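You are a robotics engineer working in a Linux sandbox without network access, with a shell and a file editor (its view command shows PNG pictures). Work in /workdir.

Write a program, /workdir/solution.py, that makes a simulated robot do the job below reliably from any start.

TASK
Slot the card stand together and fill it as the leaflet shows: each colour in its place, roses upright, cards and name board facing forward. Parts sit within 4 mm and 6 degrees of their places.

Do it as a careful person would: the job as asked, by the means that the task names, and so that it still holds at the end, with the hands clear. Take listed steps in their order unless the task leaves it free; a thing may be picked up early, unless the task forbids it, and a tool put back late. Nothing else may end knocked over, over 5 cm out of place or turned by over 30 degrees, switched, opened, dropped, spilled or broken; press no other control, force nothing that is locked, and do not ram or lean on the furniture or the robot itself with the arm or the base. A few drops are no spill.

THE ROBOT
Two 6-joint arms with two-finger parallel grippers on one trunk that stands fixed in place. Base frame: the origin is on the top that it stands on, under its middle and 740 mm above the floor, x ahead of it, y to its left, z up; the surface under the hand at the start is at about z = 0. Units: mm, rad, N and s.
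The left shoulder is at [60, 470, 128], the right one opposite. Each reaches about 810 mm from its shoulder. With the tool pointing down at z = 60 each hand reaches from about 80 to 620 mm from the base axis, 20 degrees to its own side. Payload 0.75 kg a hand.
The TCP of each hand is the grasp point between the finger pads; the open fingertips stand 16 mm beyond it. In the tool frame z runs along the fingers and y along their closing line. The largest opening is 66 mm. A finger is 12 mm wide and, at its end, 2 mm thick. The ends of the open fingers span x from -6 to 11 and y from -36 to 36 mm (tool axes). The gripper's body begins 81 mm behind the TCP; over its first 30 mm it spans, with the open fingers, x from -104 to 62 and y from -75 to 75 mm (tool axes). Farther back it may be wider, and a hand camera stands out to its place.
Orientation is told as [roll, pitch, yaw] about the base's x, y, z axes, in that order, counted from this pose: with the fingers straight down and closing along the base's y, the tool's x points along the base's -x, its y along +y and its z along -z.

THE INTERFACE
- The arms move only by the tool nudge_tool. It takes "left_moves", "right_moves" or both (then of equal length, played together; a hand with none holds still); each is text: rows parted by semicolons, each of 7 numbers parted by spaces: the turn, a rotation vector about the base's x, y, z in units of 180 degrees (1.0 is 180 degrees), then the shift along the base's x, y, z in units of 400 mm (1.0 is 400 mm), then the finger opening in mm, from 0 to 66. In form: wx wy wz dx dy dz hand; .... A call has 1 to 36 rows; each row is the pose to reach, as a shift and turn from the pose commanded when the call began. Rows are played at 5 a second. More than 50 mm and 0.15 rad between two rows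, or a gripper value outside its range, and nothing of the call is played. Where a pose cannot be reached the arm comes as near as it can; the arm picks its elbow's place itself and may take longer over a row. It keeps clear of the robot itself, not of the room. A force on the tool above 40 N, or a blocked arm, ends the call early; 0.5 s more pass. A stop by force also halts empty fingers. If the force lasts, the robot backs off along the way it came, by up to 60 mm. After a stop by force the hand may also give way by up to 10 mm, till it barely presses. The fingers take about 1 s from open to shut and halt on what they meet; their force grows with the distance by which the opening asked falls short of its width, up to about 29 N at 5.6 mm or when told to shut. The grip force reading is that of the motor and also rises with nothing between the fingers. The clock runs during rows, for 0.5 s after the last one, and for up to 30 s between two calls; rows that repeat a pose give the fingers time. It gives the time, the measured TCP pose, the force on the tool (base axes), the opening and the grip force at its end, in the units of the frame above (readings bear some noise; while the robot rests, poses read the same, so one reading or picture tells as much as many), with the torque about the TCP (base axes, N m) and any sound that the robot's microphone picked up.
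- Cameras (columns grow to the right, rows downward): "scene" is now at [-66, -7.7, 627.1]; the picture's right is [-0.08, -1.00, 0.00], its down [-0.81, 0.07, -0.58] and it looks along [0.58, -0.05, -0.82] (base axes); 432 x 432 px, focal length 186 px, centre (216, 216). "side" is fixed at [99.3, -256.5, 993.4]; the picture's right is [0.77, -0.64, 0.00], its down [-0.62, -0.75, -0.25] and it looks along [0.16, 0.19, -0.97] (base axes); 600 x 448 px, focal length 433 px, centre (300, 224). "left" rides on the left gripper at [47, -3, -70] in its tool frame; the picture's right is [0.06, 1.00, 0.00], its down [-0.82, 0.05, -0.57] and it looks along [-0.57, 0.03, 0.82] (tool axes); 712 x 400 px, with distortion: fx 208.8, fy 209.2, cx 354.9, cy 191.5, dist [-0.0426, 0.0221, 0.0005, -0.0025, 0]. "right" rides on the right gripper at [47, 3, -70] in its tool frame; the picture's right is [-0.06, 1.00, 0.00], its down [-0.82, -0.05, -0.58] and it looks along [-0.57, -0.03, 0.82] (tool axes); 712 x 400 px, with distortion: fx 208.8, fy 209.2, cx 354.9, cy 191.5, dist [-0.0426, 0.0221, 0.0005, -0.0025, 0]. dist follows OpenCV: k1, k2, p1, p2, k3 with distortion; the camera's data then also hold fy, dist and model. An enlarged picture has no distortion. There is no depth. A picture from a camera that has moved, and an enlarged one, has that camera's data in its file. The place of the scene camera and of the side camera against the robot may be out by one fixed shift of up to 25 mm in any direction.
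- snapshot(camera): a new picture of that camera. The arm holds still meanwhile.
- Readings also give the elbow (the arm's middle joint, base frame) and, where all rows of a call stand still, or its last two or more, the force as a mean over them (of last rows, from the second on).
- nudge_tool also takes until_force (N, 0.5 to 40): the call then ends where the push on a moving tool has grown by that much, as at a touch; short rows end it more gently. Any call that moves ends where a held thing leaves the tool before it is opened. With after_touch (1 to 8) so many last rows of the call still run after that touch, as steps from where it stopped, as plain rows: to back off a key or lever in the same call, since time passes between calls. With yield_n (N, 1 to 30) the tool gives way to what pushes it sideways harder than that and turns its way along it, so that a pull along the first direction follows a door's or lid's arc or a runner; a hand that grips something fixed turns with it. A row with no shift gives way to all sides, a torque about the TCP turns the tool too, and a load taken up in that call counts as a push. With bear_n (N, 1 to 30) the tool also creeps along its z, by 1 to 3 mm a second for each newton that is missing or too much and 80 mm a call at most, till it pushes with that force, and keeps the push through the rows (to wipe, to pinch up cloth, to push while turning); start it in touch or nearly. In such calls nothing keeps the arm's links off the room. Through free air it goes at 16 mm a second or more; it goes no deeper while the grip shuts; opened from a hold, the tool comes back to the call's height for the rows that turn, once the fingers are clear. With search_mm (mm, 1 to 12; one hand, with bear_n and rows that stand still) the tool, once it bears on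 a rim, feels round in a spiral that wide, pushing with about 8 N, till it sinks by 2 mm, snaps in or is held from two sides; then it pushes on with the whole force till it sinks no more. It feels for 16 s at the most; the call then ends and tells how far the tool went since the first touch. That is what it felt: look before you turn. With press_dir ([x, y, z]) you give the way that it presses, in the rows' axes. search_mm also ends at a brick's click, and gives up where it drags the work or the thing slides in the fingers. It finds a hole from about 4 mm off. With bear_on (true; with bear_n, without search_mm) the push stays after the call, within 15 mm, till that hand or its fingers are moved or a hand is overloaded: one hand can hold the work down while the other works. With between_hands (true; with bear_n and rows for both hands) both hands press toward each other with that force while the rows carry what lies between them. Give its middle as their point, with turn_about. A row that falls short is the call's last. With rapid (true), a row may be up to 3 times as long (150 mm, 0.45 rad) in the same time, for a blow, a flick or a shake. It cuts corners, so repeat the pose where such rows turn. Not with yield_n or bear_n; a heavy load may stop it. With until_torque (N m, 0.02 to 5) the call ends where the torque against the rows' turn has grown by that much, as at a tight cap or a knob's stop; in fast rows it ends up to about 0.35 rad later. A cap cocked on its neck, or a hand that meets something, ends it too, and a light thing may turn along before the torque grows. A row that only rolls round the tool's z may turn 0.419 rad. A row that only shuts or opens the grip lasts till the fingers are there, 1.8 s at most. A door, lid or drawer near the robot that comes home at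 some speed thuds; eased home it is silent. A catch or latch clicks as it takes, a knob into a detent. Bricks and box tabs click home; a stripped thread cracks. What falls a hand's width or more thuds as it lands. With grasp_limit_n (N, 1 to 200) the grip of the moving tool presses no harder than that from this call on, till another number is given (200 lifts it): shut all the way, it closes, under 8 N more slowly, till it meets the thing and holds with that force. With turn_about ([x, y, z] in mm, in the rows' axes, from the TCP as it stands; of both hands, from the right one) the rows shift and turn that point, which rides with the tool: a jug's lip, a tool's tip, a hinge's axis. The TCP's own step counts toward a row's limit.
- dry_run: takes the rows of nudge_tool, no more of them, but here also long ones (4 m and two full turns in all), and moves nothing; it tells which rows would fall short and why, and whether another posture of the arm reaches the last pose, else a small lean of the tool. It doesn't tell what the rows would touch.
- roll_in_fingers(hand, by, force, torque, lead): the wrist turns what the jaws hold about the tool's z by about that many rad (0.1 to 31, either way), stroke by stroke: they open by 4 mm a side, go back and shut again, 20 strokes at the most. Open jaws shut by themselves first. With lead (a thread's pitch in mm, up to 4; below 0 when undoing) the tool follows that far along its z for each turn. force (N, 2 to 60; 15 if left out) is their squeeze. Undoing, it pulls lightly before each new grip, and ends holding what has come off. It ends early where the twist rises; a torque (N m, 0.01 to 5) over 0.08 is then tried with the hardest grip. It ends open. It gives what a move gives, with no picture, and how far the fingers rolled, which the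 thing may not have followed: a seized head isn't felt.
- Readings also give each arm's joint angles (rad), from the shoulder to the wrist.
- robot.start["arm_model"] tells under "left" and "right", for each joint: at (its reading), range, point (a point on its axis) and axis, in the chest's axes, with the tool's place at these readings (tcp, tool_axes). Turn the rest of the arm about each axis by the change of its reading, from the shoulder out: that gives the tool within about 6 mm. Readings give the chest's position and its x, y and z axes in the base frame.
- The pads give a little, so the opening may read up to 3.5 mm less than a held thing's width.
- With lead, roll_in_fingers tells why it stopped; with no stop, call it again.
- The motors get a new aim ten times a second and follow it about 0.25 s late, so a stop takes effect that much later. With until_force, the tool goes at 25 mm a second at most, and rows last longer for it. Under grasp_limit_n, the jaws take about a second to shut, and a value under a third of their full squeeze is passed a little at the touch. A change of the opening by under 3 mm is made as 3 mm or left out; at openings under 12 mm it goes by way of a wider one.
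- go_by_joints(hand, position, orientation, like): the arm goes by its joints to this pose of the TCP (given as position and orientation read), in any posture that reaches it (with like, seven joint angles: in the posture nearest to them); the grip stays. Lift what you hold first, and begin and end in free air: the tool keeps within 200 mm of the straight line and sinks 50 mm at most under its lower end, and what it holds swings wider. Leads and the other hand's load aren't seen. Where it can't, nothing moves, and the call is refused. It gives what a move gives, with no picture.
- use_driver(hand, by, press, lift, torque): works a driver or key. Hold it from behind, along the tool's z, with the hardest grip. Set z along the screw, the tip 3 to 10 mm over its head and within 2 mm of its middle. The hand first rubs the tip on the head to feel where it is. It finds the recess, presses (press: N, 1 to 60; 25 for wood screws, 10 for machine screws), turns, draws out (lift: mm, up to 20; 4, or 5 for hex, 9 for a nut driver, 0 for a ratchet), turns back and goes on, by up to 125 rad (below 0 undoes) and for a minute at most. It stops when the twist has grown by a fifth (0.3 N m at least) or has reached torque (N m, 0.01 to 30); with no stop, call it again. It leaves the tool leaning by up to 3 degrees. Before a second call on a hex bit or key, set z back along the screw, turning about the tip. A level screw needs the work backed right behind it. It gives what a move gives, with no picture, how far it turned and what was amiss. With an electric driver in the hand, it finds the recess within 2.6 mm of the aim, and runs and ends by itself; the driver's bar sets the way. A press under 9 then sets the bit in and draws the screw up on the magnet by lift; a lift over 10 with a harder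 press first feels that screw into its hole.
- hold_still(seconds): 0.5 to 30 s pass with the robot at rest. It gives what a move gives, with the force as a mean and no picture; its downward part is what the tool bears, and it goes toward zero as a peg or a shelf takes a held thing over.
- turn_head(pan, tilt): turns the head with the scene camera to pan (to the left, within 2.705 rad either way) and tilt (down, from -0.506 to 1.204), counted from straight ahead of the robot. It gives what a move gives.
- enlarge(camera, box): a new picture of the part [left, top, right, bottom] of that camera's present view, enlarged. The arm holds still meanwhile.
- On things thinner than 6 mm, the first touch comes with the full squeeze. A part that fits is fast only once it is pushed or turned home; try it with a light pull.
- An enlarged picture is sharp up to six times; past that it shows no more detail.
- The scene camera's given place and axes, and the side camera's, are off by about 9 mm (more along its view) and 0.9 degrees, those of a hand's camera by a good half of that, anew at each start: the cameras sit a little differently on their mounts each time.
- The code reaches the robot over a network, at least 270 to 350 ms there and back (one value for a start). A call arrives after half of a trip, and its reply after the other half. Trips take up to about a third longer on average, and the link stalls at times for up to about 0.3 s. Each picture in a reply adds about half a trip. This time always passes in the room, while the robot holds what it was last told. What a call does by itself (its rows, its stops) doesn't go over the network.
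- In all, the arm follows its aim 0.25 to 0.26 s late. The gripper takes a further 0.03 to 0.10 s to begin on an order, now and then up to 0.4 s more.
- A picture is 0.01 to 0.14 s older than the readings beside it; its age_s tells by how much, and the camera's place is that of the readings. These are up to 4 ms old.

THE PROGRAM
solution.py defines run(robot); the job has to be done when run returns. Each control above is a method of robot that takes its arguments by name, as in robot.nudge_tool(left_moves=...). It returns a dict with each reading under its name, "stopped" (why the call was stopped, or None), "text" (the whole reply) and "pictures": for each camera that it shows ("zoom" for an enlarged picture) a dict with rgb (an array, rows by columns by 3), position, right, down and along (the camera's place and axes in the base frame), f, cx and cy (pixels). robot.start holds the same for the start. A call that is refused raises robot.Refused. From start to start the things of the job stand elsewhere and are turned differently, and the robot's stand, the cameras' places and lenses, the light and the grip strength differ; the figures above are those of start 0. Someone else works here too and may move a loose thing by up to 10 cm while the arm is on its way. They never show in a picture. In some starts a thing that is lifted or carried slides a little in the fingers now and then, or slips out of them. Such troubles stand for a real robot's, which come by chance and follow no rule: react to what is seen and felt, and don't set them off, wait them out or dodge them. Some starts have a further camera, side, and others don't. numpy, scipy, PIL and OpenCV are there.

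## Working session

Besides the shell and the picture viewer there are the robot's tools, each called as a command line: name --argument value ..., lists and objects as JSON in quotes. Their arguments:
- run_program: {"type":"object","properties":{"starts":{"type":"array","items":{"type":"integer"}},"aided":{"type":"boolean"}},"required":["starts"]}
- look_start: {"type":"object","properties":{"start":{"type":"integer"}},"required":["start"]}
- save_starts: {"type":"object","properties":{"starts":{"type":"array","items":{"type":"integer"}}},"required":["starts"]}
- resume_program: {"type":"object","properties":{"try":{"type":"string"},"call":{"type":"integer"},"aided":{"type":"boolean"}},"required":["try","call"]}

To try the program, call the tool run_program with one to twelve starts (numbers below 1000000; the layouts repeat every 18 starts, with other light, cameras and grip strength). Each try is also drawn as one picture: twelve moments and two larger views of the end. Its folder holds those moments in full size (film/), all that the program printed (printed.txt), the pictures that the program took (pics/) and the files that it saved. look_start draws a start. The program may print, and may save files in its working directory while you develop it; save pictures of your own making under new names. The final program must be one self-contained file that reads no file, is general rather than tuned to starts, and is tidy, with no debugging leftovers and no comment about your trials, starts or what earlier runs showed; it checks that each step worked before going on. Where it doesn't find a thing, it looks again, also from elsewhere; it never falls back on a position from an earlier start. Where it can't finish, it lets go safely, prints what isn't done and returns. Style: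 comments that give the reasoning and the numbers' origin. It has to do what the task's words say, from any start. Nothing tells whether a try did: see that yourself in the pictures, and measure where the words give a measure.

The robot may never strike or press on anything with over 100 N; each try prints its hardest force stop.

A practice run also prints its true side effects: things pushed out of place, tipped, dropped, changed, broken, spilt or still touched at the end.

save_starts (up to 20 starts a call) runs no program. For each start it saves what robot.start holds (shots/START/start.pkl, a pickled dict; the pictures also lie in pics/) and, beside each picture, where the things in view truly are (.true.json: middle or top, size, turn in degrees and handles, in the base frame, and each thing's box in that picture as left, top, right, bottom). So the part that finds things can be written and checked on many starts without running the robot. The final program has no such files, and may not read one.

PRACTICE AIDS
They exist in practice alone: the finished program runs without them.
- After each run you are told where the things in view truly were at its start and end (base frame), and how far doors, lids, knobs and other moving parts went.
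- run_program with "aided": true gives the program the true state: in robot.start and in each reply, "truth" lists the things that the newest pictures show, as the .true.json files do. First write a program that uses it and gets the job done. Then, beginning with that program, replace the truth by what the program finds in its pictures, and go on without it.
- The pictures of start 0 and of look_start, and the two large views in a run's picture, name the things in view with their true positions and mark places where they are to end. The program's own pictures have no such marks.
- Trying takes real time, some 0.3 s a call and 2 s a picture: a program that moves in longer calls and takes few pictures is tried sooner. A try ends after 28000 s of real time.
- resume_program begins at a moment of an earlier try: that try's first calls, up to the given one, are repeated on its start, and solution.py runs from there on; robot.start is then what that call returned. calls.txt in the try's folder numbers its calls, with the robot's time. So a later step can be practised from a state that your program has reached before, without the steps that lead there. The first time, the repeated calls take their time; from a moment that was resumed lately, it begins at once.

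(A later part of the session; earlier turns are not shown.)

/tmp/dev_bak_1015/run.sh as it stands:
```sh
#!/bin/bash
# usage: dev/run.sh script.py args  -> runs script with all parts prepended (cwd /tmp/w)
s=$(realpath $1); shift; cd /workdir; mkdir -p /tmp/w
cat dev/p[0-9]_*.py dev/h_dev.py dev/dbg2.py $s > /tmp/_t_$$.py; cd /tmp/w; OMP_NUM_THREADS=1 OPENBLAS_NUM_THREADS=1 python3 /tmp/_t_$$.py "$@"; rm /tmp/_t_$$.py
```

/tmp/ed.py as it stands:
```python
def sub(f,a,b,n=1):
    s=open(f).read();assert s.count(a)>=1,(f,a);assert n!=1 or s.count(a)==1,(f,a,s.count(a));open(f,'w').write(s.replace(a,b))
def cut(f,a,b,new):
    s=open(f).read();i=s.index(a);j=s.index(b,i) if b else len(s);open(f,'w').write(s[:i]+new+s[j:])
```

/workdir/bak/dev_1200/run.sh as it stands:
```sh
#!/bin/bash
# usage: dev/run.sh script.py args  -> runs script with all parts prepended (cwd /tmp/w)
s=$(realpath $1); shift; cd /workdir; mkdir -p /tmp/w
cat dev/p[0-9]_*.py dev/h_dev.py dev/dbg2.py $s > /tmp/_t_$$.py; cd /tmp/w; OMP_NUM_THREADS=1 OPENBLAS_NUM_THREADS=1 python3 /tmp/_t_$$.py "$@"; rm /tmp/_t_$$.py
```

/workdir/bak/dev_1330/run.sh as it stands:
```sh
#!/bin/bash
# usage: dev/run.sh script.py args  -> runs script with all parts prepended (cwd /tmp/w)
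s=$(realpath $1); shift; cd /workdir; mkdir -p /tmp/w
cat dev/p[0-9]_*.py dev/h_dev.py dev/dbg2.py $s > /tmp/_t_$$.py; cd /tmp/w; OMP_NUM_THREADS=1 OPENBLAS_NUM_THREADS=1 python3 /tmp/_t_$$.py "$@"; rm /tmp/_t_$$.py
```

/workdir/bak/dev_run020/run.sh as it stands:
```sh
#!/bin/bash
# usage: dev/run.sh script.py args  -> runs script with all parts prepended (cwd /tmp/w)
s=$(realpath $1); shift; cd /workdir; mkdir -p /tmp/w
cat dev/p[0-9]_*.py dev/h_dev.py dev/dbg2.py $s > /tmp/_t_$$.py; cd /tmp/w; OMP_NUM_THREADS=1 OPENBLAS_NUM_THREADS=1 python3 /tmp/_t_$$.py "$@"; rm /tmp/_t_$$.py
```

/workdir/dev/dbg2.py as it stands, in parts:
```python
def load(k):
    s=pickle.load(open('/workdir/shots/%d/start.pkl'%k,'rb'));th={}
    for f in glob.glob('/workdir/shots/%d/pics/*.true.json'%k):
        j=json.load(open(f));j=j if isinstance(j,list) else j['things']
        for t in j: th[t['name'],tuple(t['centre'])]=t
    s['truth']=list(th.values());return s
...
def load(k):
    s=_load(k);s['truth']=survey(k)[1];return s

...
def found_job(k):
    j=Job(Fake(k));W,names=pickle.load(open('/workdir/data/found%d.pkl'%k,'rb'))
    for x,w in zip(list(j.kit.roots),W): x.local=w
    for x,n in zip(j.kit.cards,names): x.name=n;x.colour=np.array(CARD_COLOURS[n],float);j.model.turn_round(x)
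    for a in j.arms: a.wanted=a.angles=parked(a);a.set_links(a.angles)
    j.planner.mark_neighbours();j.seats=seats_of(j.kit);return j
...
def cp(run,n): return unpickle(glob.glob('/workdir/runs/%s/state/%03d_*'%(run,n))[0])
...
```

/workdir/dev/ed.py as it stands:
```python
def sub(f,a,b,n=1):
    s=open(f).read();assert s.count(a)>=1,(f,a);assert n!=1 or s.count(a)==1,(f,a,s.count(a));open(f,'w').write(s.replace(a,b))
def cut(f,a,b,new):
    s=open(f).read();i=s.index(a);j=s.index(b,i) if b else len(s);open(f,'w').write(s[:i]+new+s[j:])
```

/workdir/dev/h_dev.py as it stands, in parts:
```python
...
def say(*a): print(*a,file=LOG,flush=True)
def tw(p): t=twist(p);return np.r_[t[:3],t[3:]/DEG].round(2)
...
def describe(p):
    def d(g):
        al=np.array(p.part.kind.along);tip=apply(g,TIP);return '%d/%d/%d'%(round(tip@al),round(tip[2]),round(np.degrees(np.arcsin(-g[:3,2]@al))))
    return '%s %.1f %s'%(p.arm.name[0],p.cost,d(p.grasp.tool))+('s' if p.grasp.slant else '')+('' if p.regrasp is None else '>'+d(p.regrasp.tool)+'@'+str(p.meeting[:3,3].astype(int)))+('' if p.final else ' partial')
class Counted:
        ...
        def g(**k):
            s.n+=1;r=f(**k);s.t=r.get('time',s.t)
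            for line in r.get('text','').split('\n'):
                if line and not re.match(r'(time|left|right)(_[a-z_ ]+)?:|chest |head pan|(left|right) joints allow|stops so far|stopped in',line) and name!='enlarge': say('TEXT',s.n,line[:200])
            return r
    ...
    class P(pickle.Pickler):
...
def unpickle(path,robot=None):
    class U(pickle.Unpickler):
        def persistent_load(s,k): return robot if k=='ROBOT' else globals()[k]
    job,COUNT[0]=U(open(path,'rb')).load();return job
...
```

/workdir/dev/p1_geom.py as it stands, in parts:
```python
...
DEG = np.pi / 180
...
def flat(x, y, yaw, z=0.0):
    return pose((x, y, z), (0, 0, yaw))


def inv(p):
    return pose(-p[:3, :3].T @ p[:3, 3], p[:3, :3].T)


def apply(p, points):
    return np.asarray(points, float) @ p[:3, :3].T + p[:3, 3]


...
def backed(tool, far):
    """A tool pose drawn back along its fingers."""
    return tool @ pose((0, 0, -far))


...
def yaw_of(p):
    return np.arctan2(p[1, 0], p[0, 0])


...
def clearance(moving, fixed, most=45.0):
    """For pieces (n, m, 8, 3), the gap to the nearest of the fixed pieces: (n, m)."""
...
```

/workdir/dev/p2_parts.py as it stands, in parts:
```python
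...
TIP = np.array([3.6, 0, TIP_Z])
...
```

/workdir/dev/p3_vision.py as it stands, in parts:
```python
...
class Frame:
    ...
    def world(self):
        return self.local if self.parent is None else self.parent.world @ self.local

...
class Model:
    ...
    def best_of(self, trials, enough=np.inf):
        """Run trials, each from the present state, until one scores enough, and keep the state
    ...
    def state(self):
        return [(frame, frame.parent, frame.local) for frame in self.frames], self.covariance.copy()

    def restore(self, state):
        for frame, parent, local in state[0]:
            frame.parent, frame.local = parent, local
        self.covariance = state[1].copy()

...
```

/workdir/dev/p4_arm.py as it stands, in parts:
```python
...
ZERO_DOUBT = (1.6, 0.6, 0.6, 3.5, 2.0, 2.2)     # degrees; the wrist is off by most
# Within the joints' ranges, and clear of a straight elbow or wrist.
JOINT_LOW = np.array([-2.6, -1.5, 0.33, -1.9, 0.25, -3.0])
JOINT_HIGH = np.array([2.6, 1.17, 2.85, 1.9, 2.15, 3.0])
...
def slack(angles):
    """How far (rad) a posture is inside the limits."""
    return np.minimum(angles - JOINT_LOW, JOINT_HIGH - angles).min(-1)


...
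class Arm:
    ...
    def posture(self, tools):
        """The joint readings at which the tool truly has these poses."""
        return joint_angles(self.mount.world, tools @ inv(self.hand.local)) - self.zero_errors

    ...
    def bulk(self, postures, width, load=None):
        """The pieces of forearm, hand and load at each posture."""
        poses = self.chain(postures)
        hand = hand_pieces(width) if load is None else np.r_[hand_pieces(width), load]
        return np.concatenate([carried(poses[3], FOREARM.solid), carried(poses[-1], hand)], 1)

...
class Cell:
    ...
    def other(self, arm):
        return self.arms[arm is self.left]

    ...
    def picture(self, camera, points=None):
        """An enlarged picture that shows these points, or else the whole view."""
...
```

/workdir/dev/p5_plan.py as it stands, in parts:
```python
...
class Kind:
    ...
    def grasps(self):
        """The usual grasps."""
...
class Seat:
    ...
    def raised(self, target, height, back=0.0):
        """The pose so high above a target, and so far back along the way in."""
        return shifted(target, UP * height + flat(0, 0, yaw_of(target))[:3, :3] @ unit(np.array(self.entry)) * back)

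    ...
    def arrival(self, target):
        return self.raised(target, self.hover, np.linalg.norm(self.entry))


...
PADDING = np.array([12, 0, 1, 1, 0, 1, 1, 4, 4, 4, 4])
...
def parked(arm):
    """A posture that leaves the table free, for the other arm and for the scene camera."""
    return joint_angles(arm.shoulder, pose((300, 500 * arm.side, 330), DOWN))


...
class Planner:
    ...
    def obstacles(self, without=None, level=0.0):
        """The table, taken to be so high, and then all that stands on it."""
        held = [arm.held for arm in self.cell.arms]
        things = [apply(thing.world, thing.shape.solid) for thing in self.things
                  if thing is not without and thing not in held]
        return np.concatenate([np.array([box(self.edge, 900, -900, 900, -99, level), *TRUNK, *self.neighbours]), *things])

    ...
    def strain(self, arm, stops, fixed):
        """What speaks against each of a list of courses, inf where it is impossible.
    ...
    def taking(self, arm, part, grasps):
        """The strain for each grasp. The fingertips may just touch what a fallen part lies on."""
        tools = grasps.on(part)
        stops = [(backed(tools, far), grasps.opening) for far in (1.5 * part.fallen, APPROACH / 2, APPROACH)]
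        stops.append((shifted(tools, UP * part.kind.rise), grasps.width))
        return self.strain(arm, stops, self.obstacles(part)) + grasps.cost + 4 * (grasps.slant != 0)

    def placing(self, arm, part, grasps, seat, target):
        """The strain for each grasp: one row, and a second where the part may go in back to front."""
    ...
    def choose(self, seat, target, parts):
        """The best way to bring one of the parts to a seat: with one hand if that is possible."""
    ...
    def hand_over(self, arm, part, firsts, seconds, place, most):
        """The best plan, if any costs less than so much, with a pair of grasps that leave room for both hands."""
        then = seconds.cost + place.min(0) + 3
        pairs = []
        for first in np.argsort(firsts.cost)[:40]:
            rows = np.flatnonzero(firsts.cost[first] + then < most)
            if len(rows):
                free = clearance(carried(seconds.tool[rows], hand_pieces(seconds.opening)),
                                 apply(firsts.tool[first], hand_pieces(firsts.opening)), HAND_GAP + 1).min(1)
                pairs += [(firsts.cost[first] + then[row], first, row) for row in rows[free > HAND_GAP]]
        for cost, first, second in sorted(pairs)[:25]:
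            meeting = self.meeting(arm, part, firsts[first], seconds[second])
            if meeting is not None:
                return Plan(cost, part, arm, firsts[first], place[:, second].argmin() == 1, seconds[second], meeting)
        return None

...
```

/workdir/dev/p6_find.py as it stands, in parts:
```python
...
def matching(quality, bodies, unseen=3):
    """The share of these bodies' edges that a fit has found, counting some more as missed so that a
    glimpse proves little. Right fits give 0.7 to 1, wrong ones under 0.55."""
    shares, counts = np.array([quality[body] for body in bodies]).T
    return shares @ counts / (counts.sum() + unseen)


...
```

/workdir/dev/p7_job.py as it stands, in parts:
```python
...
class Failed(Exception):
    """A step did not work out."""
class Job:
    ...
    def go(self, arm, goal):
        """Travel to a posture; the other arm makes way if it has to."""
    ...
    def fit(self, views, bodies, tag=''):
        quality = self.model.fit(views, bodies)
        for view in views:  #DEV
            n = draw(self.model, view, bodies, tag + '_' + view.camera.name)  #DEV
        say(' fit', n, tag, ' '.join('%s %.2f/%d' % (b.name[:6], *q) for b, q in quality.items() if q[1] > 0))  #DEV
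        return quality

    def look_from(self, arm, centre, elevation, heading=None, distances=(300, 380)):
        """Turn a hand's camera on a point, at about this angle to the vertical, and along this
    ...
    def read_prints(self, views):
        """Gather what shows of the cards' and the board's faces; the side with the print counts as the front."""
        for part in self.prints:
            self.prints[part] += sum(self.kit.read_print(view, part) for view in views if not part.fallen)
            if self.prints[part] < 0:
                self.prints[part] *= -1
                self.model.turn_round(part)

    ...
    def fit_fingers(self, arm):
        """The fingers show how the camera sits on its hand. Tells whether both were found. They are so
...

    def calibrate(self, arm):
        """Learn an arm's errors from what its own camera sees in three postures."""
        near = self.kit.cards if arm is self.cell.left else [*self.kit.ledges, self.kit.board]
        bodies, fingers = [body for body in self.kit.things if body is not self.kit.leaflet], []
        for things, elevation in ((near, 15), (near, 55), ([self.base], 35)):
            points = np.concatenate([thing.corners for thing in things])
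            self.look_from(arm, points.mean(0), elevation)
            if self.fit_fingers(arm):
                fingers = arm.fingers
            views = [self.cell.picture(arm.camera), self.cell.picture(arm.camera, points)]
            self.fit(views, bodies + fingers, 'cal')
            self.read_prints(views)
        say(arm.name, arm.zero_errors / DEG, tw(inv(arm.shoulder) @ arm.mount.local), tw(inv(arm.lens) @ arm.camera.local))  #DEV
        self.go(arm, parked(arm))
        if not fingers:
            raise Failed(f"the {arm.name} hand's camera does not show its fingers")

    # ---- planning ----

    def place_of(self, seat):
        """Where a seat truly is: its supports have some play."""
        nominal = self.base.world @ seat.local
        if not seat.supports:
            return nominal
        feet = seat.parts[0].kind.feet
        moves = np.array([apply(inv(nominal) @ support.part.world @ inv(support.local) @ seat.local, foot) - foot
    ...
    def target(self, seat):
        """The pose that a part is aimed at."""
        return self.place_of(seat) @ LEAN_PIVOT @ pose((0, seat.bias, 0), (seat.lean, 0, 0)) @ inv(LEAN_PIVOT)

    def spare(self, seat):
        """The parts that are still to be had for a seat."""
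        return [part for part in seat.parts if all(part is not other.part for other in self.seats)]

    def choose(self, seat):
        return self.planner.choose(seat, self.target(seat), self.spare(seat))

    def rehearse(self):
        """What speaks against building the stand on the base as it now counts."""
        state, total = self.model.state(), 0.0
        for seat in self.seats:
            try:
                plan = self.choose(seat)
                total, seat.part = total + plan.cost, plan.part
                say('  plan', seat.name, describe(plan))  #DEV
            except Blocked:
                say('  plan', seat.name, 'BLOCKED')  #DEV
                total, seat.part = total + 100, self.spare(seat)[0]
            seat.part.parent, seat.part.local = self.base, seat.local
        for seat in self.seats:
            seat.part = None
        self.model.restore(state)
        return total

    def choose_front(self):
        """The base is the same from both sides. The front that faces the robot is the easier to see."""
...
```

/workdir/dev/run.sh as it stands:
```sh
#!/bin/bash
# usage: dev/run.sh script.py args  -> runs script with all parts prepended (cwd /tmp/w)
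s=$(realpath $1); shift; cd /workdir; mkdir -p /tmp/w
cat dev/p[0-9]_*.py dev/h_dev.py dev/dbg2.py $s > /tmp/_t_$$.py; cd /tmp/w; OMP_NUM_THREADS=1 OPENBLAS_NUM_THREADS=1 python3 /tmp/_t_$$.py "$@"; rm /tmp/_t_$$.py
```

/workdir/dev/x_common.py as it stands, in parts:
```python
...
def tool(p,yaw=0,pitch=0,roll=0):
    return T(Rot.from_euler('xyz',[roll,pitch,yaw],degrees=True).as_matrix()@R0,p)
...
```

View /tmp/v.png

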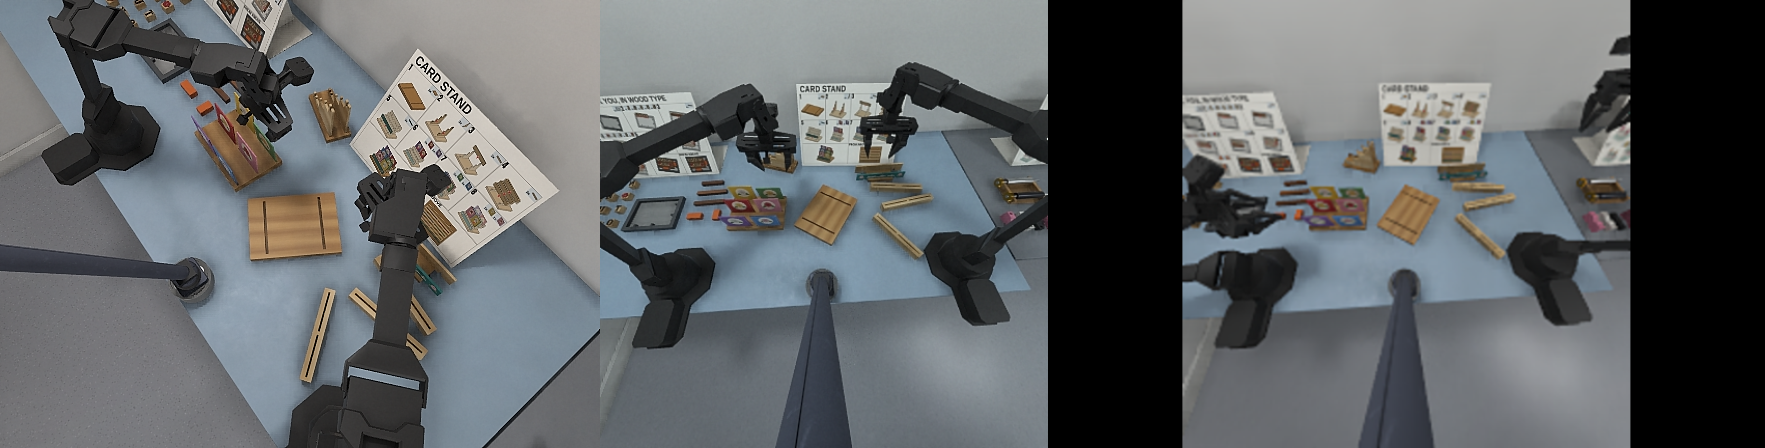

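```bash
cd /workdir; cat > dev/t25.py <<'EOF'
j=cp('024_start68',389);P=j.planner
seat=[s for s in j.seats if s.part is None][0];part=j.spare(seat)[0];kind=part.kind;target=j.target(seat)
print(seat.name,tw(target),tw(part.world))
def d(g):
    al=np.array(kind.along);tip=apply(g,TIP);return '%d/%d/%d'%(round(tip@al),round(tip[2]),round(np.degrees(np.arcsin(-g[:3,2]@al))))
for arm in j.arms:
    t=P.taking(arm,part,kind.grasps);p=P.placing(arm,part,kind.grasps,seat,target)
    print(arm.name,np.isfinite(t).sum(),np.isfinite(p).sum(1),len(t))
    tools=seat.raised(target,seat.early)@kind.grasps.tool
    post=arm.posture(tools);fixed=P.obstacles(part)
    free=clearance(arm.bulk(post,26),fixed,30);free[:,:len(PADDING)]-=PADDING
    for k in np.argsort(-np.minimum(free.min(1),slack(post)*30))[:6]: print('  ',d(kind.grasps.tool[k]),post[k],free[k].round(1))
    stops=[(tools,26),(seat.arrival(target)@kind.grasps.tool,26),(backed(tools,20),32),(backed(tools,70),32)]
    print([np.isfinite(P.strain(arm,[s],fixed)).sum() for s in stops])
print([(s.name,tw(inv(s.local)@s.part.local)) for s in j.seats if s.part])
EOF
dev/run.sh dev/t25.py; cat dev/t13.py
```

```text
back ledge [237.36 117.96  84.64   7.     0.21   3.36] [ 294.46 -211.77    0.      0.      0.     97.51]
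left 19 [10 10] 168
   -20/21/0 [-1.15  0.22  1.65  0.02  1.44 -1.23] [18  2 24 29 23 29 29 26 26 26 26]
   -20/21/0 [-1.16  0.21  1.65  0.02  1.44  1.9 ] [18 23 29 29  2 24 29 26 26 26 26]
   -45/21/0 [-1.21  0.19  1.68  0.02  1.43 -1.29] [18  2 24 29 18 29 29 26 26 26 26]
   -45/21/0 [-1.22  0.19  1.68  0.01  1.43  1.84] [18 18 29 29  2 24 29 26 26 26 26]
   20/21/0 [-1.06  0.26  1.57  0.03  1.46 -1.14] [18  2 24 29 23 29 29 26 26 26 26]
   20/21/0 [-1.07  0.26  1.58  0.03  1.46  1.98] [18 23 29 29  2 24 29 26 26 26 26]
[np.int64(10), np.int64(127), np.int64(32), np.int64(108)]
right 138 [0 0] 168
   -45/21/0 [ 1.34  0.92  0.44  0.09  1.64 -1.77] [18 18 29 29  2 24 29 26 26 26 26]
   -45/21/0 [1.33 0.96 0.37 0.09 1.68 1.36] [18  2 24 29 18 29 29 26 26 26 26]
   -45/21/-10 [ 1.39  0.84  0.6  -0.09  1.52  1.42] [18 -1 21 29 18 29 29 26 26 26 26]
   -45/21/-10 [ 1.4   0.83  0.63 -0.09  1.5  -1.71] [18 18 29 29 -1 20 29 26 23 26 26]
   -70/21/-10 [ 1.45  0.79  0.7  -0.1   1.48 -1.66] [18  8 29 29 -3 20 29 26 15 26 26]
   -70/21/0 [1.37 0.87 0.54 0.09 1.59 1.4 ] [18 -3 24 29  8 29 29 26 26 26 26]
[np.int64(2), np.int64(34), np.int64(10), np.int64(23)]
[('left panel', array([-0.18, -0.17,  0.51, -0.44,  0.3 , -0.1 ])), ('right panel', array([ 0.97,  0.61,  1.01, -0.28, -0.71, -0.54])), ('back rail', array([0.16, 1.55, 0.27, 0.2 , 0.01, 0.18])), ('front ledge', array([ 0.1 ,  0.88,  0.12,  0.2 ,  0.02, -0.02])), ('middle ledge', array([ 0.24,  0.78,  0.29, -0.05, -0.  ,  0.08]))]
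import io
for k in map(int,sys.argv[1:]):
    LOG=io.StringIO();j=found_job(k);t0=time.process_time();y0=yaw_of(j.base.world);j.choose_front();L=LOG.getvalue().split('\n');i=int(np.cos(yaw_of(j.base.world)-y0)<0)
    print(k,'%.0fs'%(time.process_time()-t0),'front',(-j.base.world[:2,1]).round(1),np.round(eval(L[26][7:].replace('np.float64','')),1),' | '.join(l[7:] for l in L[13*i:13*i+13] if 'BLOCK' in l or float(l.split()[4])>2.5))
```

```bash
cd /workdir/dev; cat > /tmp/e1.py <<'EOF'
from ed import *
sub('p4_arm.py',"""# Within the joints' ranges, and clear of a straight elbow or wrist.
JOINT_LOW = np.array([-2.6, -1.5, 0.33, -1.9, 0.25, -3.0])""","""# Within the joints' ranges, and clear of a straight elbow or wrist and of a wrist right above the shoulder.
JOINT_LOW = np.array([-2.6, -1.05, 0.33, -1.9, 0.25, -3.0])""")
sub('p5_plan.py',"for first in np.argsort(firsts.cost)[:40]:","for first in range(len(firsts.cost)):")
cut('p7_job.py',"    def calibrate(self, arm):","    # ---- planning ----",'''    def calibrate(self, arm):
        """Learn an arm's errors from what its own camera sees in three postures."""
        near = self.kit.cards if arm is self.cell.left else [*self.kit.ledges, self.kit.board]
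        bodies, fingers, good = [body for body in self.kit.things if body is not self.kit.leaflet], [], 0
        for things, elevation in zip(itertools.cycle((near, near, [self.base])), (15, 55, 35, 35, 70, 15)):
            points = np.concatenate([thing.corners for thing in things])
            self.look_from(arm, points.mean(0), elevation)
            if self.fit_fingers(arm):
                fingers = arm.fingers
            views, before = [self.cell.picture(arm.camera), self.cell.picture(arm.camera, points)], self.model.state()
            if self.model.best_of((lambda: matching(self.fit(views, bodies + fingers, 'cal'), bodies),) * 3, 0.7) < 0.6:
                self.model.restore(before)
                continue
            self.read_prints(views)
            good += 1
            if good == 3:
                break
        say(arm.name, arm.zero_errors / DEG, tw(inv(arm.shoulder) @ arm.mount.local), tw(inv(arm.lens) @ arm.camera.local))  #DEV
        self.go(arm, parked(arm))
        if not fingers or good < 2:
            raise Failed(f"the {arm.name} hand's camera does not show what it should")

''')
cut('p7_job.py',"    def choose(self, seat):","    def rehearse(self):",'''    def choose(self, seat):
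        """The plan for a seat. Of like parts it gets the one that leaves the best for the seats after it."""
        def cost(other, part):
            try:
                return self.planner.choose(other, self.target(other), [part]).cost
            except Blocked:
                return 100 if other is seat else 30     # a later seat may find the way cleared

        parts = self.spare(seat)
        if len(parts) > 1 and not self.cell.holder:
            later = [other for other in self.seats if other is not seat and other.part is None and other.parts is seat.parts]
            costs = [[cost(other, part) for part in parts] for other in (seat, *later)]
            parts = [parts[linear_sum_assignment(costs)[1][0]]]
        return self.planner.choose(seat, self.target(seat), parts)

''')
EOF
python3 /tmp/e1.py 2>&1 || (cp /tmp/e1.py e1.py; python3 e1.py; rm e1.py)
cat > t26.py <<'EOF'
import io
for run in sys.argv[1:]:
    f=sorted(glob.glob('/workdir/runs/%s/state/*_0.pkl'%run))[1];j=unpickle(f);k=int(run.split('start')[1])%18
    o=found_job(k);print(run,k,tw(j.base.world@inv(o.base.world))[[0,1,5]], tw(j.kit.leaflet.world@inv(o.kit.leaflet.world))[[0,1,5]])
EOF
cd ..; dev/run.sh dev/t26.py $(ls runs | grep 024_) 2>&1 | tail -14
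```

```text
024_start66 12 [410.92  -9.93 179.44] [-3.52 -2.53 -0.48]
024_start67 13 [-7.3  -0.99  0.22] [-7.56 -0.53  0.14]
024_start68 14 [ 2.69  0.63 -0.77] [ 1.11  1.31 -0.82]
024_start69 15 [1.06 0.54 0.05] [1.02 0.55 0.03]
024_start70 16 [-3.84  1.06 -0.58] [-2.29  3.33 -0.78]
024_start71 17 [536.13 -66.66 179.86] [-2.71  1.57 -0.28]
024_start72 0 [10.14 10.05 -1.06] [11.   12.23 -1.25]
024_start73 1 [ 737.06 -162.98  179.95] [-0.46 -1.7  -0.12]
024_start74 2 [ 566.98 -170.55  179.34] [ 1.35  1.07 -0.74]
024_start75 3 [380.74 -60.08 179.35] [-3.29  2.57 -0.7 ]
024_start76 4 [ 511.58    7.54 -179.54] [ 1.68 -2.22  0.44]
024_start77 5 [ 653.8  -207.76 -179.88] [-0.63  1.02  0.09]
```

```bash
cd /workdir; cat > dev/t13.py <<'EOF'
import io
amp=float(sys.argv[1])
for k in map(int,sys.argv[2:]):
    LOG=io.StringIO();j=found_job(k%18);r=np.random.default_rng(k)
    G=flat(*r.uniform(-1,1,2)*amp,r.uniform(-1,1)*amp*DEG/8)
    for x in j.kit.roots: x.local=G@x.local
    t0=time.process_time();y0=yaw_of(j.base.world);j.choose_front();L=LOG.getvalue().split('\n');i=int(np.cos(yaw_of(j.base.world)-y0)<0)
    print(k,'%.0fs'%(time.process_time()-t0),G[:2,3].round(),np.round(eval(L[26][7:].replace('np.float64','')),1),' | '.join(l[7:] for l in L[13*i:13*i+13] if 'BLOCK' in l or float(l.split()[4])>3.5),flush=True)
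EOF
(dev/run.sh dev/t13.py 0 $(seq 0 17) > /tmp/a.txt 2>&1 &  dev/run.sh dev/t13.py 20 $(seq 18 35) > /tmp/b.txt 2>&1; wait); cat /tmp/a.txt /tmp/b.txt
```

```text
0 12s [ 0. -0.] [13.2 14.6] left panel l 5.7 -5/40/-20s
1 14s [0. 0.] [40.5 12.2] 
2 17s [-0. -0.] [24.7  8.6] 
3 14s [-0. -0.] [9.1 9.9] 
4 11s [0. 0.] [14.1  2.8] 
5 14s [0. 0.] [26.7 19.8] right panel l 9.6 20/62/-30s>52/85/20@[ 280 -110   51] | yellow card l 4.3 -17/77/-20>34/77/30@[280 110  65]
6 14s [ 0. -0.] [10.2  6.7] 
7 14s [0. 0.] [23.3 11.4] back ledge r 8.6 -45/21/-40>20/21/0@[210   0  95]
8 18s [-0.  0.] [14.5 11.7] red card l 4.2 34/77/30>-17/77/-20@[ 350 -110   65]
9 11s [ 0. -0.] [ 8.1 14.3] 
10 14s [ 0. -0.] [ 9.8 21.5] 
11 14s [-0. -0.] [8.2 8.5] 
12 12s [-0.  0.] [5.5 5.9] 
13 12s [0. 0.] [5.2 6.3] 
14 15s [ 0. -0.] [14.2 22.9] back rail r 4.5 20/26/20>-20/26/-30@[ 280 -110   90] | back ledge l 8.1 45/21/0s
15 14s [0. 0.] [12.  16.1] red card l 4.2 34/77/20>-17/77/-30@[420   0  65]
16 13s [ 0. -0.] [10.7 14.2] 
17 12s [ 0. -0.] [6.9 6.6] 
18 12s [-4.  9.] [13.3 14.1] left panel l 5.7 -5/40/-20s
19 15s [-3. 17.] [46.2 13. ] 
20 17s [-9. -2.] [24.8  9.2] 
21 14s [11.  4.] [8.  9.5] 
22 12s [ -5. -12.] [11.6  6.7] right panel l 5.6 20/62/30>-5/40/-30@[ 350 -110   51]
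23 15s [8. 6.] [31.8 21.8] right panel l 11.4 -35/22/-20s>20/62/20@[ 140 -110   51] | yellow card l 4.3 -17/77/-20>34/77/30@[280 110  65]
24 14s [-7. -4.] [10.6  7. ] 
25 15s [-14. -20.] [28.9 10.7] back ledge r 8.6 -45/21/-40>20/21/0@[420 110  95]
26 16s [ -0. -11.] [18.2 10.1] red card l 4.2 34/77/30>-17/77/-20@[ 350 -110   65]
27 14s [ 8. -7.] [10.4 21.5] 
28 13s [14. 15.] [11.9 20.5] 
29 14s [-18.   0.] [6.7 8.4] 
30 12s [-11.  -3.] [5.5 4.5] 
31 12s [ 16. -17.] [4.6 4.7] 
32 16s [-14.   3.] [14.1 23.3] back rail r 4.5 20/26/20>-20/26/-30@[ 280 -110   90] | back ledge l 8.1 45/21/0s
33 15s [-2.  3.] [12.2 15.6] red card l 4.2 34/77/30>-17/77/-20@[420   0  65]
34 12s [-20.  15.] [6.1 9.4] 
35 11s [-6. -2.] [6.4 6.1] 
```

```bash
cd /workdir; cat > dev/t25.py <<'EOF'
j=cp('024_start68',389);P=j.planner
seat=[s for s in j.seats if s.part is None][0];print(describe(j.choose(seat)))
j=cp('024_start68',41);import io;LOG=io.StringIO();print(j.rehearse());print(LOG.getvalue())
EOF
dev/run.sh dev/t25.py; grep -h "===== back ledge" runs/0{18,19,20}_start{32,50}/log.txt runs/017_start14/log.txt; sed -n 203,240p runs/024_start68/log.txt | grep -v creep | cut -c1-200; sed -n 340,360p runs/024_start68/log.txt | grep -v creep | cut -c1-200; sed -n 422,426p runs/024_start68/log.txt | cut -c1-200; grep -B4 SETBACK runs/024_start71/log.txt | grep -v creep| cut -c1-200
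```

```text
r 8.4 -45/21/-40>20/21/0@[420 110  95]
15.44145751227465
  plan left panel l 0.6 20/62/-10
  plan right panel l 0.5 20/62/0
  plan back rail r 4.5 20/26/20>-20/26/-30@[ 140 -110   90]
  plan front ledge r 0.0 0/21/0
  plan middle ledge r 0.2 0/21/20
  plan back ledge l 8.1 45/21/0s
  plan name board r 1.4 0/24/0
  plan purple card l 0.1 0/77/-10
  plan red card l 0.0 0/77/0
  plan blue card l 0.0 0/77/0
  plan green card l 0.0 0/77/0
  plan pink card l 0.0 0/77/0
  plan yellow card l 0.0 0/77/0

===== back ledge l 7.9 45/21/0s 53.936880455
===== back rail r 4.5 20/26/20>-20/26/-30@[ 140 -110   90] 45.131621984
 fit 58 pre rank0 back r 0.96/34 board  0.78/33 name b 1.00/9 ledge 0.94/48
 moved [-0.56 -0.17 -0.2   0.05 -0.    0.12]
 fit 60 close rank0 back r 0.96/38 board  0.79/28 name b 1.00/7 ledge 0.95/44
  dip across 1.96 along [-0.19 -0.33] joints [-2.22  0.45 -0.75  1.56 -5.62 -1.28] way [ 1  1  1  1 -1 -1] sag [  2.66   3.25   2.08   7.69 -19.2   -4.58]
  dip across 1.05 along [-0.22 -0.22] joints [ -1.87   5.34 -10.48   2.16  11.19  -4.15] way [ 1  1  1  1 -1 -1] sag [  1.55   3.48   1.7    8.47 -22.    -5.22]
 fit 62 at rank0 back r 1.00/38 board  0.80/23 name b 1.00/7 ledge 0.91/41
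 grasp miss [-1.55 -1.39  1.11 -0.37 -0.06  0.15]
 width 4.9
 fit 63 held rank0 back r 0.97/18
 in hand [ 1.   -0.05 -1.81  0.81  0.82  0.47] 4.9
 fit 65 pre rank1 back r 0.80/42 ledge 0.96/78
 moved [ 6.28 -0.41 -0.85 -0.49 -6.08  0.5 ]
 fit 67 close rank0 back r 0.72/49 ledge 0.85/88
  dip across 1.37 along [ 0.04 -0.05] joints [-0.64  2.29 -5.06 -0.4  -0.15 -3.55] way [-1  1  1 -1 -1  1] sag [  0.89 -17.68  14.81  -3.16 -21.35   6.15]
  dip across 1.02 along [-0.29 -0.46] joints [-0.51 -2.37  2.94 -3.27 -3.41 -0.48] way [-1  1  1 -1 -1  1] sag [  0.57 -16.53  12.28  -3.36 -21.42   4.37]
 fit 69 at rank1 back r 0.59/38 ledge 0.80/83
 grasp miss [-2.93 -0.75  1.21 -0.6  -0.79 -0.05]
  dip across 0.33 along [0.51 0.45] joints [ 0.14 -0.44  2.71 -2.31 -2.23  0.36] way [-1  1  1 -1 -1  1] sag [  0.57 -16.53  12.28  -3.36 -21.42   4.37]
 fit 71 at rank0 back r 0.45/43 ledge 0.77/80
SETBACK Failed('the back rail is not where it was')
CHECKPOINT 151 2 t 305.5 wall 559
  try base [238.  88.] 3 -> [238.04  87.32   3.12] 0.86
===== front ledge r 0.0 0/21/0 69.80082233
 fit 98 pre rank0 ledge 1.00/56
 moved [-1.46 -0.99  0.    0.    0.   -0.01]
 fit 100 close rank0 ledge 1.00/54
  dip across 1.73 along [0.38 0.26] joints [-2.59  1.56 -0.74 -4.46 -1.66  1.21] way [ 1  1  1  1 -1  1] sag [  2.12   5.57   8.91  -0.99 -33.88   3.72]
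  dip across 0.62 along [0.76 0.72] joints [ 1.59  2.59 -0.53 -1.63 -2.84  1.59] way [ 1  1  1  1 -1  1] sag [  0.82   6.35   8.54  -3.23 -34.71   4.33]
 fit 102 at rank0 ledge 1.00/53
 grasp miss [-0.51  0.92 -0.44 -0.18 -0.1   0.08]
 width 25.5
 fit 103 held rank0 ledge 1.00/27
 in hand [ 0.34 -0.1   0.32 -0.07 -0.06 -0.16] 25.5
STOPPED stopped in row 10 (right hand): the held thing left the tool; the commanded pose is now the measured one [ 170.08  -76.22  111.71  144.36 -106.73   -0.29] [0.3 1.1 0.9] 0.0
SETBACK Stopped('stopped in row 10 (right hand): the held thing left the tool; the commanded pose is now the measured one')
CHECKPOINT 233 3 t 473.5 wall 797
===== rescue ledge left 26.0 [ 0.  0. 14.] [-0.26  0.    0.97]
   creep [ 0.52  0.65  0.33  0.03  0.06 -0.05] left
   creep [-0.09 -0.06  0.01  0.   -0.01  0.  ] left
 fit 132 pre rank0 ledge 0.00/72
SETBACK Failed('the ledge is not where it was')
 moved [-0.46  1.74  0.07 -1.39  0.    0.59]
 fit 47 close rank0 panel 0.57/171 panel  0.86/32 green 1.00/14
SETBACK Failed('the panel is not where it was')
--
  dip across 0.59 along [-0.16 -0.37] joints [-2.39  2.74 -3.33  6.27  4.7  -8.76] way [ 1  1  1  1 -1  1] sag [ -3.3   12.44   7.02   0.79 -28.68   2.31]
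 fit 186 at rank0 ledge 0.66/53
SETBACK Failed('the ledge is not where it was')grep: runs/018_start32/log.txt: No such file or directory
grep: runs/018_start50/log.txt: No such file or directory
grep: runs/019_start32/log.txt: No such file or directory
grep: runs/020_start32/log.txt: No such file or directory
grep: runs/020_start50/log.txt: No such file or directory
```

```bash
cd /workdir; python3 - <<'EOF'
import json,glob
f=glob.glob('/workdir/shots/0/pics/*scene*.true.json')[0];j=json.load(open(f));print(j.keys() if isinstance(j,dict) else '')
for k,v in j.items():
    if k!='things': print(k,v)
for t in j['things'][:14]: print(t)
EOF
cat runs/024_start66/printed.txt
```

```text
dict_keys(['time_s', 'things'])
time_s 0.0
{'name': 'card stand base', 'centre': [277.0, -34.0, 10.0], 'size': [224.0, 162.0, 19.0], 'yaw': -33.0, 'tilt': 0, 'foot_top_z': [0.0, 19.0], 'box': [184, 207, 252, 275]}
{'name': 'stepped side panel', 'centre': [539.0, 177.0, 64.0], 'size': [6.0, 140.0, 118.0], 'yaw': 160.0, 'tilt': 0, 'foot_top_z': [5.0, 123.0], 'box': [151, 170, 182, 191]}
{'name': 'stepped side panel', 'centre': [580.0, 161.0, 64.0], 'size': [6.0, 140.0, 118.0], 'yaw': 160.0, 'tilt': 0, 'foot_top_z': [5.0, 123.0], 'box': [163, 163, 186, 184]}
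{'name': 'card ledge', 'centre': [160.0, -278.0, 15.0], 'size': [208.0, 26.0, 30.0], 'yaw': -145.0, 'tilt': 0, 'foot_top_z': [0.0, 30.0], 'box': [268, 237, 327, 291]}
{'name': 'card ledge', 'centre': [299.0, -355.0, 15.0], 'size': [208.0, 26.0, 30.0], 'yaw': -81.0, 'tilt': 0, 'foot_top_z': [0.0, 30.0], 'box': [276, 215, 332, 236]}
{'name': 'card ledge', 'centre': [376.0, -329.0, 15.0], 'size': [208.0, 26.0, 30.0], 'yaw': -97.0, 'tilt': 0, 'foot_top_z': [0.0, 30.0], 'box': [263, 204, 319, 215]}
{'name': 'name board', 'centre': [440.0, -278.0, 21.0], 'size': [208.0, 6.0, 32.0], 'yaw': -89.0, 'tilt': 0, 'foot_top_z': [5.0, 37.0], 'box': [249, 192, 300, 202]}
{'name': 'back rail', 'centre': [482.0, -278.0, 25.0], 'size': [208.0, 6.0, 40.0], 'yaw': -89.0, 'tilt': 0, 'foot_top_z': [5.0, 45.0], 'box': [247, 184, 297, 195]}
{'name': 'greeting card', 'centre': [294.0, 184.0, 50.0], 'size': [90.0, 3.0, 90.0], 'yaw': -93.0, 'tilt': 3, 'foot_top_z': [5.0, 95.0], 'box': [140, 223, 172, 237]}
{'name': 'greeting card', 'centre': [359.0, 289.0, 50.0], 'size': [90.0, 3.0, 90.0], 'yaw': -93.0, 'tilt': 3, 'foot_top_z': [5.0, 95.0], 'box': [113, 210, 145, 224]}
{'name': 'greeting card', 'centre': [229.0, 187.0, 50.0], 'size': [90.0, 3.0, 90.0], 'yaw': -93.0, 'tilt': 3, 'foot_top_z': [5.0, 95.0], 'box': [135, 242, 170, 252]}
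{'name': 'greeting card', 'centre': [349.0, 181.0, 50.0], 'size': [90.0, 3.0, 90.0], 'yaw': -93.0, 'tilt': 3, 'foot_top_z': [5.0, 95.0], 'box': [143, 211, 174, 223]}
{'name': 'greeting card', 'centre': [234.0, 295.0, 50.0], 'size': [90.0, 3.0, 90.0], 'yaw': -93.0, 'tilt': 3, 'foot_top_z': [5.0, 95.0], 'box': [100, 243, 139, 253]}
{'name': 'greeting card', 'centre': [299.0, 292.0, 50.0], 'size': [90.0, 3.0, 90.0], 'yaw': -93.0, 'tilt': 3, 'foot_top_z': [5.0, 95.0], 'box': [107, 224, 142, 238]}
DONE
```

View /workdir/runs/024_start66/film.png

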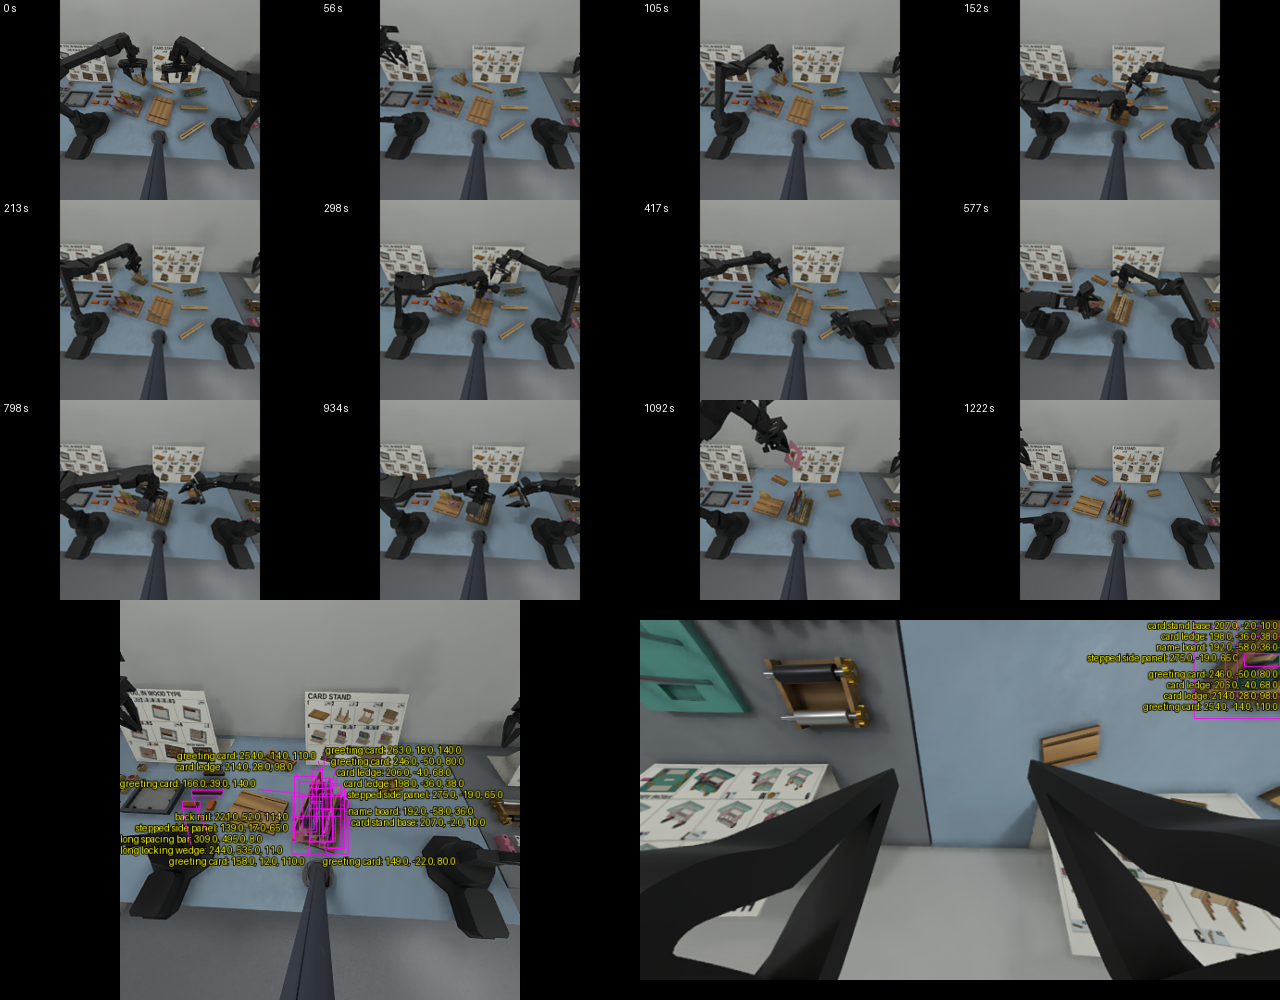

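```bash
cd /workdir; cat > dev/meas.py <<'EOF'
# usage: meas.py < lines "start yaw bx by  13 x (x y)" (2 panels, 3 ledges, board, rail, 6 cards): offsets in the stand's axes
import sys,numpy as np
np.set_printoptions(suppress=True,linewidth=250,precision=1,sign=' ')
A=[]
for l in sys.stdin:
    v=np.array(l.split(),float)
    if not len(v): continue
    P=v[4:].reshape(-1,2)-v[2:4];y=np.radians(v[1])
    d=[P[0]-P[1],P[7]-P[8],P[9]-P[10],P[11]-P[12]][0];y2=np.arctan2(d[1],d[0]);y+=(((y2-y)+np.pi/2)%np.pi-np.pi/2)*.6
    L=P@np.array([[np.cos(y),-np.sin(y)],[np.sin(y),np.cos(y)]])
    L[:2]=L[:2][np.argsort(L[:2,0])];L[2:5]=L[2:5][np.argsort(L[2:5,1])]
    N=np.array([(-70,0),(70,0),(0,-36.2),(0,-3.6),(0,29),(0,-59),(0,54.4)]+[(x,y) for y in(-36.2,-3.6,29) for x in(-50.2,50.2)])
    E=L-N;A.append(E);print(int(v[0]),'y',E[:,1],'worst %.1f'%np.linalg.norm(E,axis=1).max())
A=np.array(A);print('mean y',A[...,1].mean(0));print('sd y  ',A[...,1].std(0));print('mean x',A[...,0].mean(0));print('sd x  ',A[...,0].std(0))
EOF
python3 dev/meas.py <<'EOF'
66 -15 207 -2 275 -19 139 17 198 -36 206 -4 214 28 192 -58 221 52 149 -22 246 -50 158 12 254 -14 166 39 263 18
67 7 209 32 278 41 139 24 209 30 205 63 213 -3 215 -26 202 87 163 -8 262 5 160 24 257 37 155 59 254 69
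69 166 265 -95 197 -78 333 -111 266 -92 273 -60 258 -124 279 -38 252 -148 321 -74 224 -46 313 -104 216 -81 306 -134 209 -114
70 8 224 -21 293 -12 155 -30 228 -56 224 -23 220 9 231 -79 217 34 179 -62 278 -50 176 -32 275 -17 170 4 270 15
71 -15 270 -33 338 -50 202 -15 278 -3 269 -35 261 -66 255 -89 284 21 212 -56 308 -80 221 -22 317 -49 229 10 325 -17
73 -177 369 -80 299 -83 439 -77 368 -77 370 -110 367 -44 366 -21 371 -135 416 -41 316 -46 418 -74 317 -79 419 -108 319 -114
74 -173 283 -81 213 -90 352 -72 278 -46 282 -79 287 -111 275 -23 290 -136 327 -40 229 -50 331 -70 232 -84 335 -103 236 -116
75 179 192 -31 262 -33 122 -29 193 5 192 -28 191 -61 194 28 191 -86 243 3 143 5 242 -30 142 -26 241 -65 142 -62
76 -75 255 3 274 -65 237 70 253 2 285 11 221 -7 198 -13 308 17 206 42 235 -55 240 51 267 -45 269 59 298 -36
77 -91 327 -105 328 -35 326 -175 324 -105 357 -106 291 -104 268 -104 382 -106 293 -54 291 -155 328 -56 325 -155 356 -56 355 -156
EOF
```

```text
66 y [ 0.9  1.1  1.   1.4  1.8  1.   1.4  2.  -0.2  4.5  4.1  0.1  4.7] worst 4.9
67 y [ 0.6  0.5  1.   1.6  2.3  0.7  1.   2.1  3.   1.6  2.7  4.4  2.3] worst 4.4
69 y [-0.7 -0.3  0.3  0.4  0.8  0.3  0.2  2.5 -1.6  0.9  1.7 -0.9  2.8] worst 2.8
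70 y [ 0.3 -0.3  1.   1.6  1.3  0.6  1.   1.6  0.3 -0.9  0.8  3.   0.5] worst 3.0
71 y [ 0.2  0.8  2.   1.4  2.   1.   1.4 -0.7  0.3  1.8  0.   2.2  0.4] worst 2.3
73 y [ 0.3 -0.3  0.1  0.6  1.  -0.1  0.6 -0.6 -0.2 -0.1  0.2  1.3  2.6] worst 2.9
74 y [-0.2  0.1  0.8  1.5  1.3  0.5  1.   1.1 -1.3 -1.3  0.2 -0.6 -0.2] worst 1.8
75 y [ 0.3 -0.3  0.2  0.6  1.  -0.   0.6  1.   1.4  1.4 -0.2  3.8  3.2] worst 3.8
76 y [ 0.2  0.5  0.8  1.4  2.  -0.2  0.4 -0.9  1.7  1.7  2.6 -0.8  2.3] worst 2.7
77 y [-0.1  0.1  0.2  0.6  1.  -0.   0.6  1.4  1.   3.8  2.4 -0.8 -0.2] worst 4.0
mean y [ 0.2  0.2  0.7  1.1  1.5  0.4  0.8  0.9  0.4  1.4  1.4  1.2  1.8]
sd y   [ 0.4  0.5  0.5  0.5  0.5  0.4  0.4  1.2  1.3  1.8  1.4  1.9  1.6]
mean x [ 0.   0.1  0.   0.   0.  -0.2  0.   0.2 -0.1  0.6 -0.1  0.5 -0.3]
sd x   [ 0.4  0.3  0.5  0.5  0.4  0.5  0.3  0.7  0.9  0.7  1.1  0.7  0.9]
```

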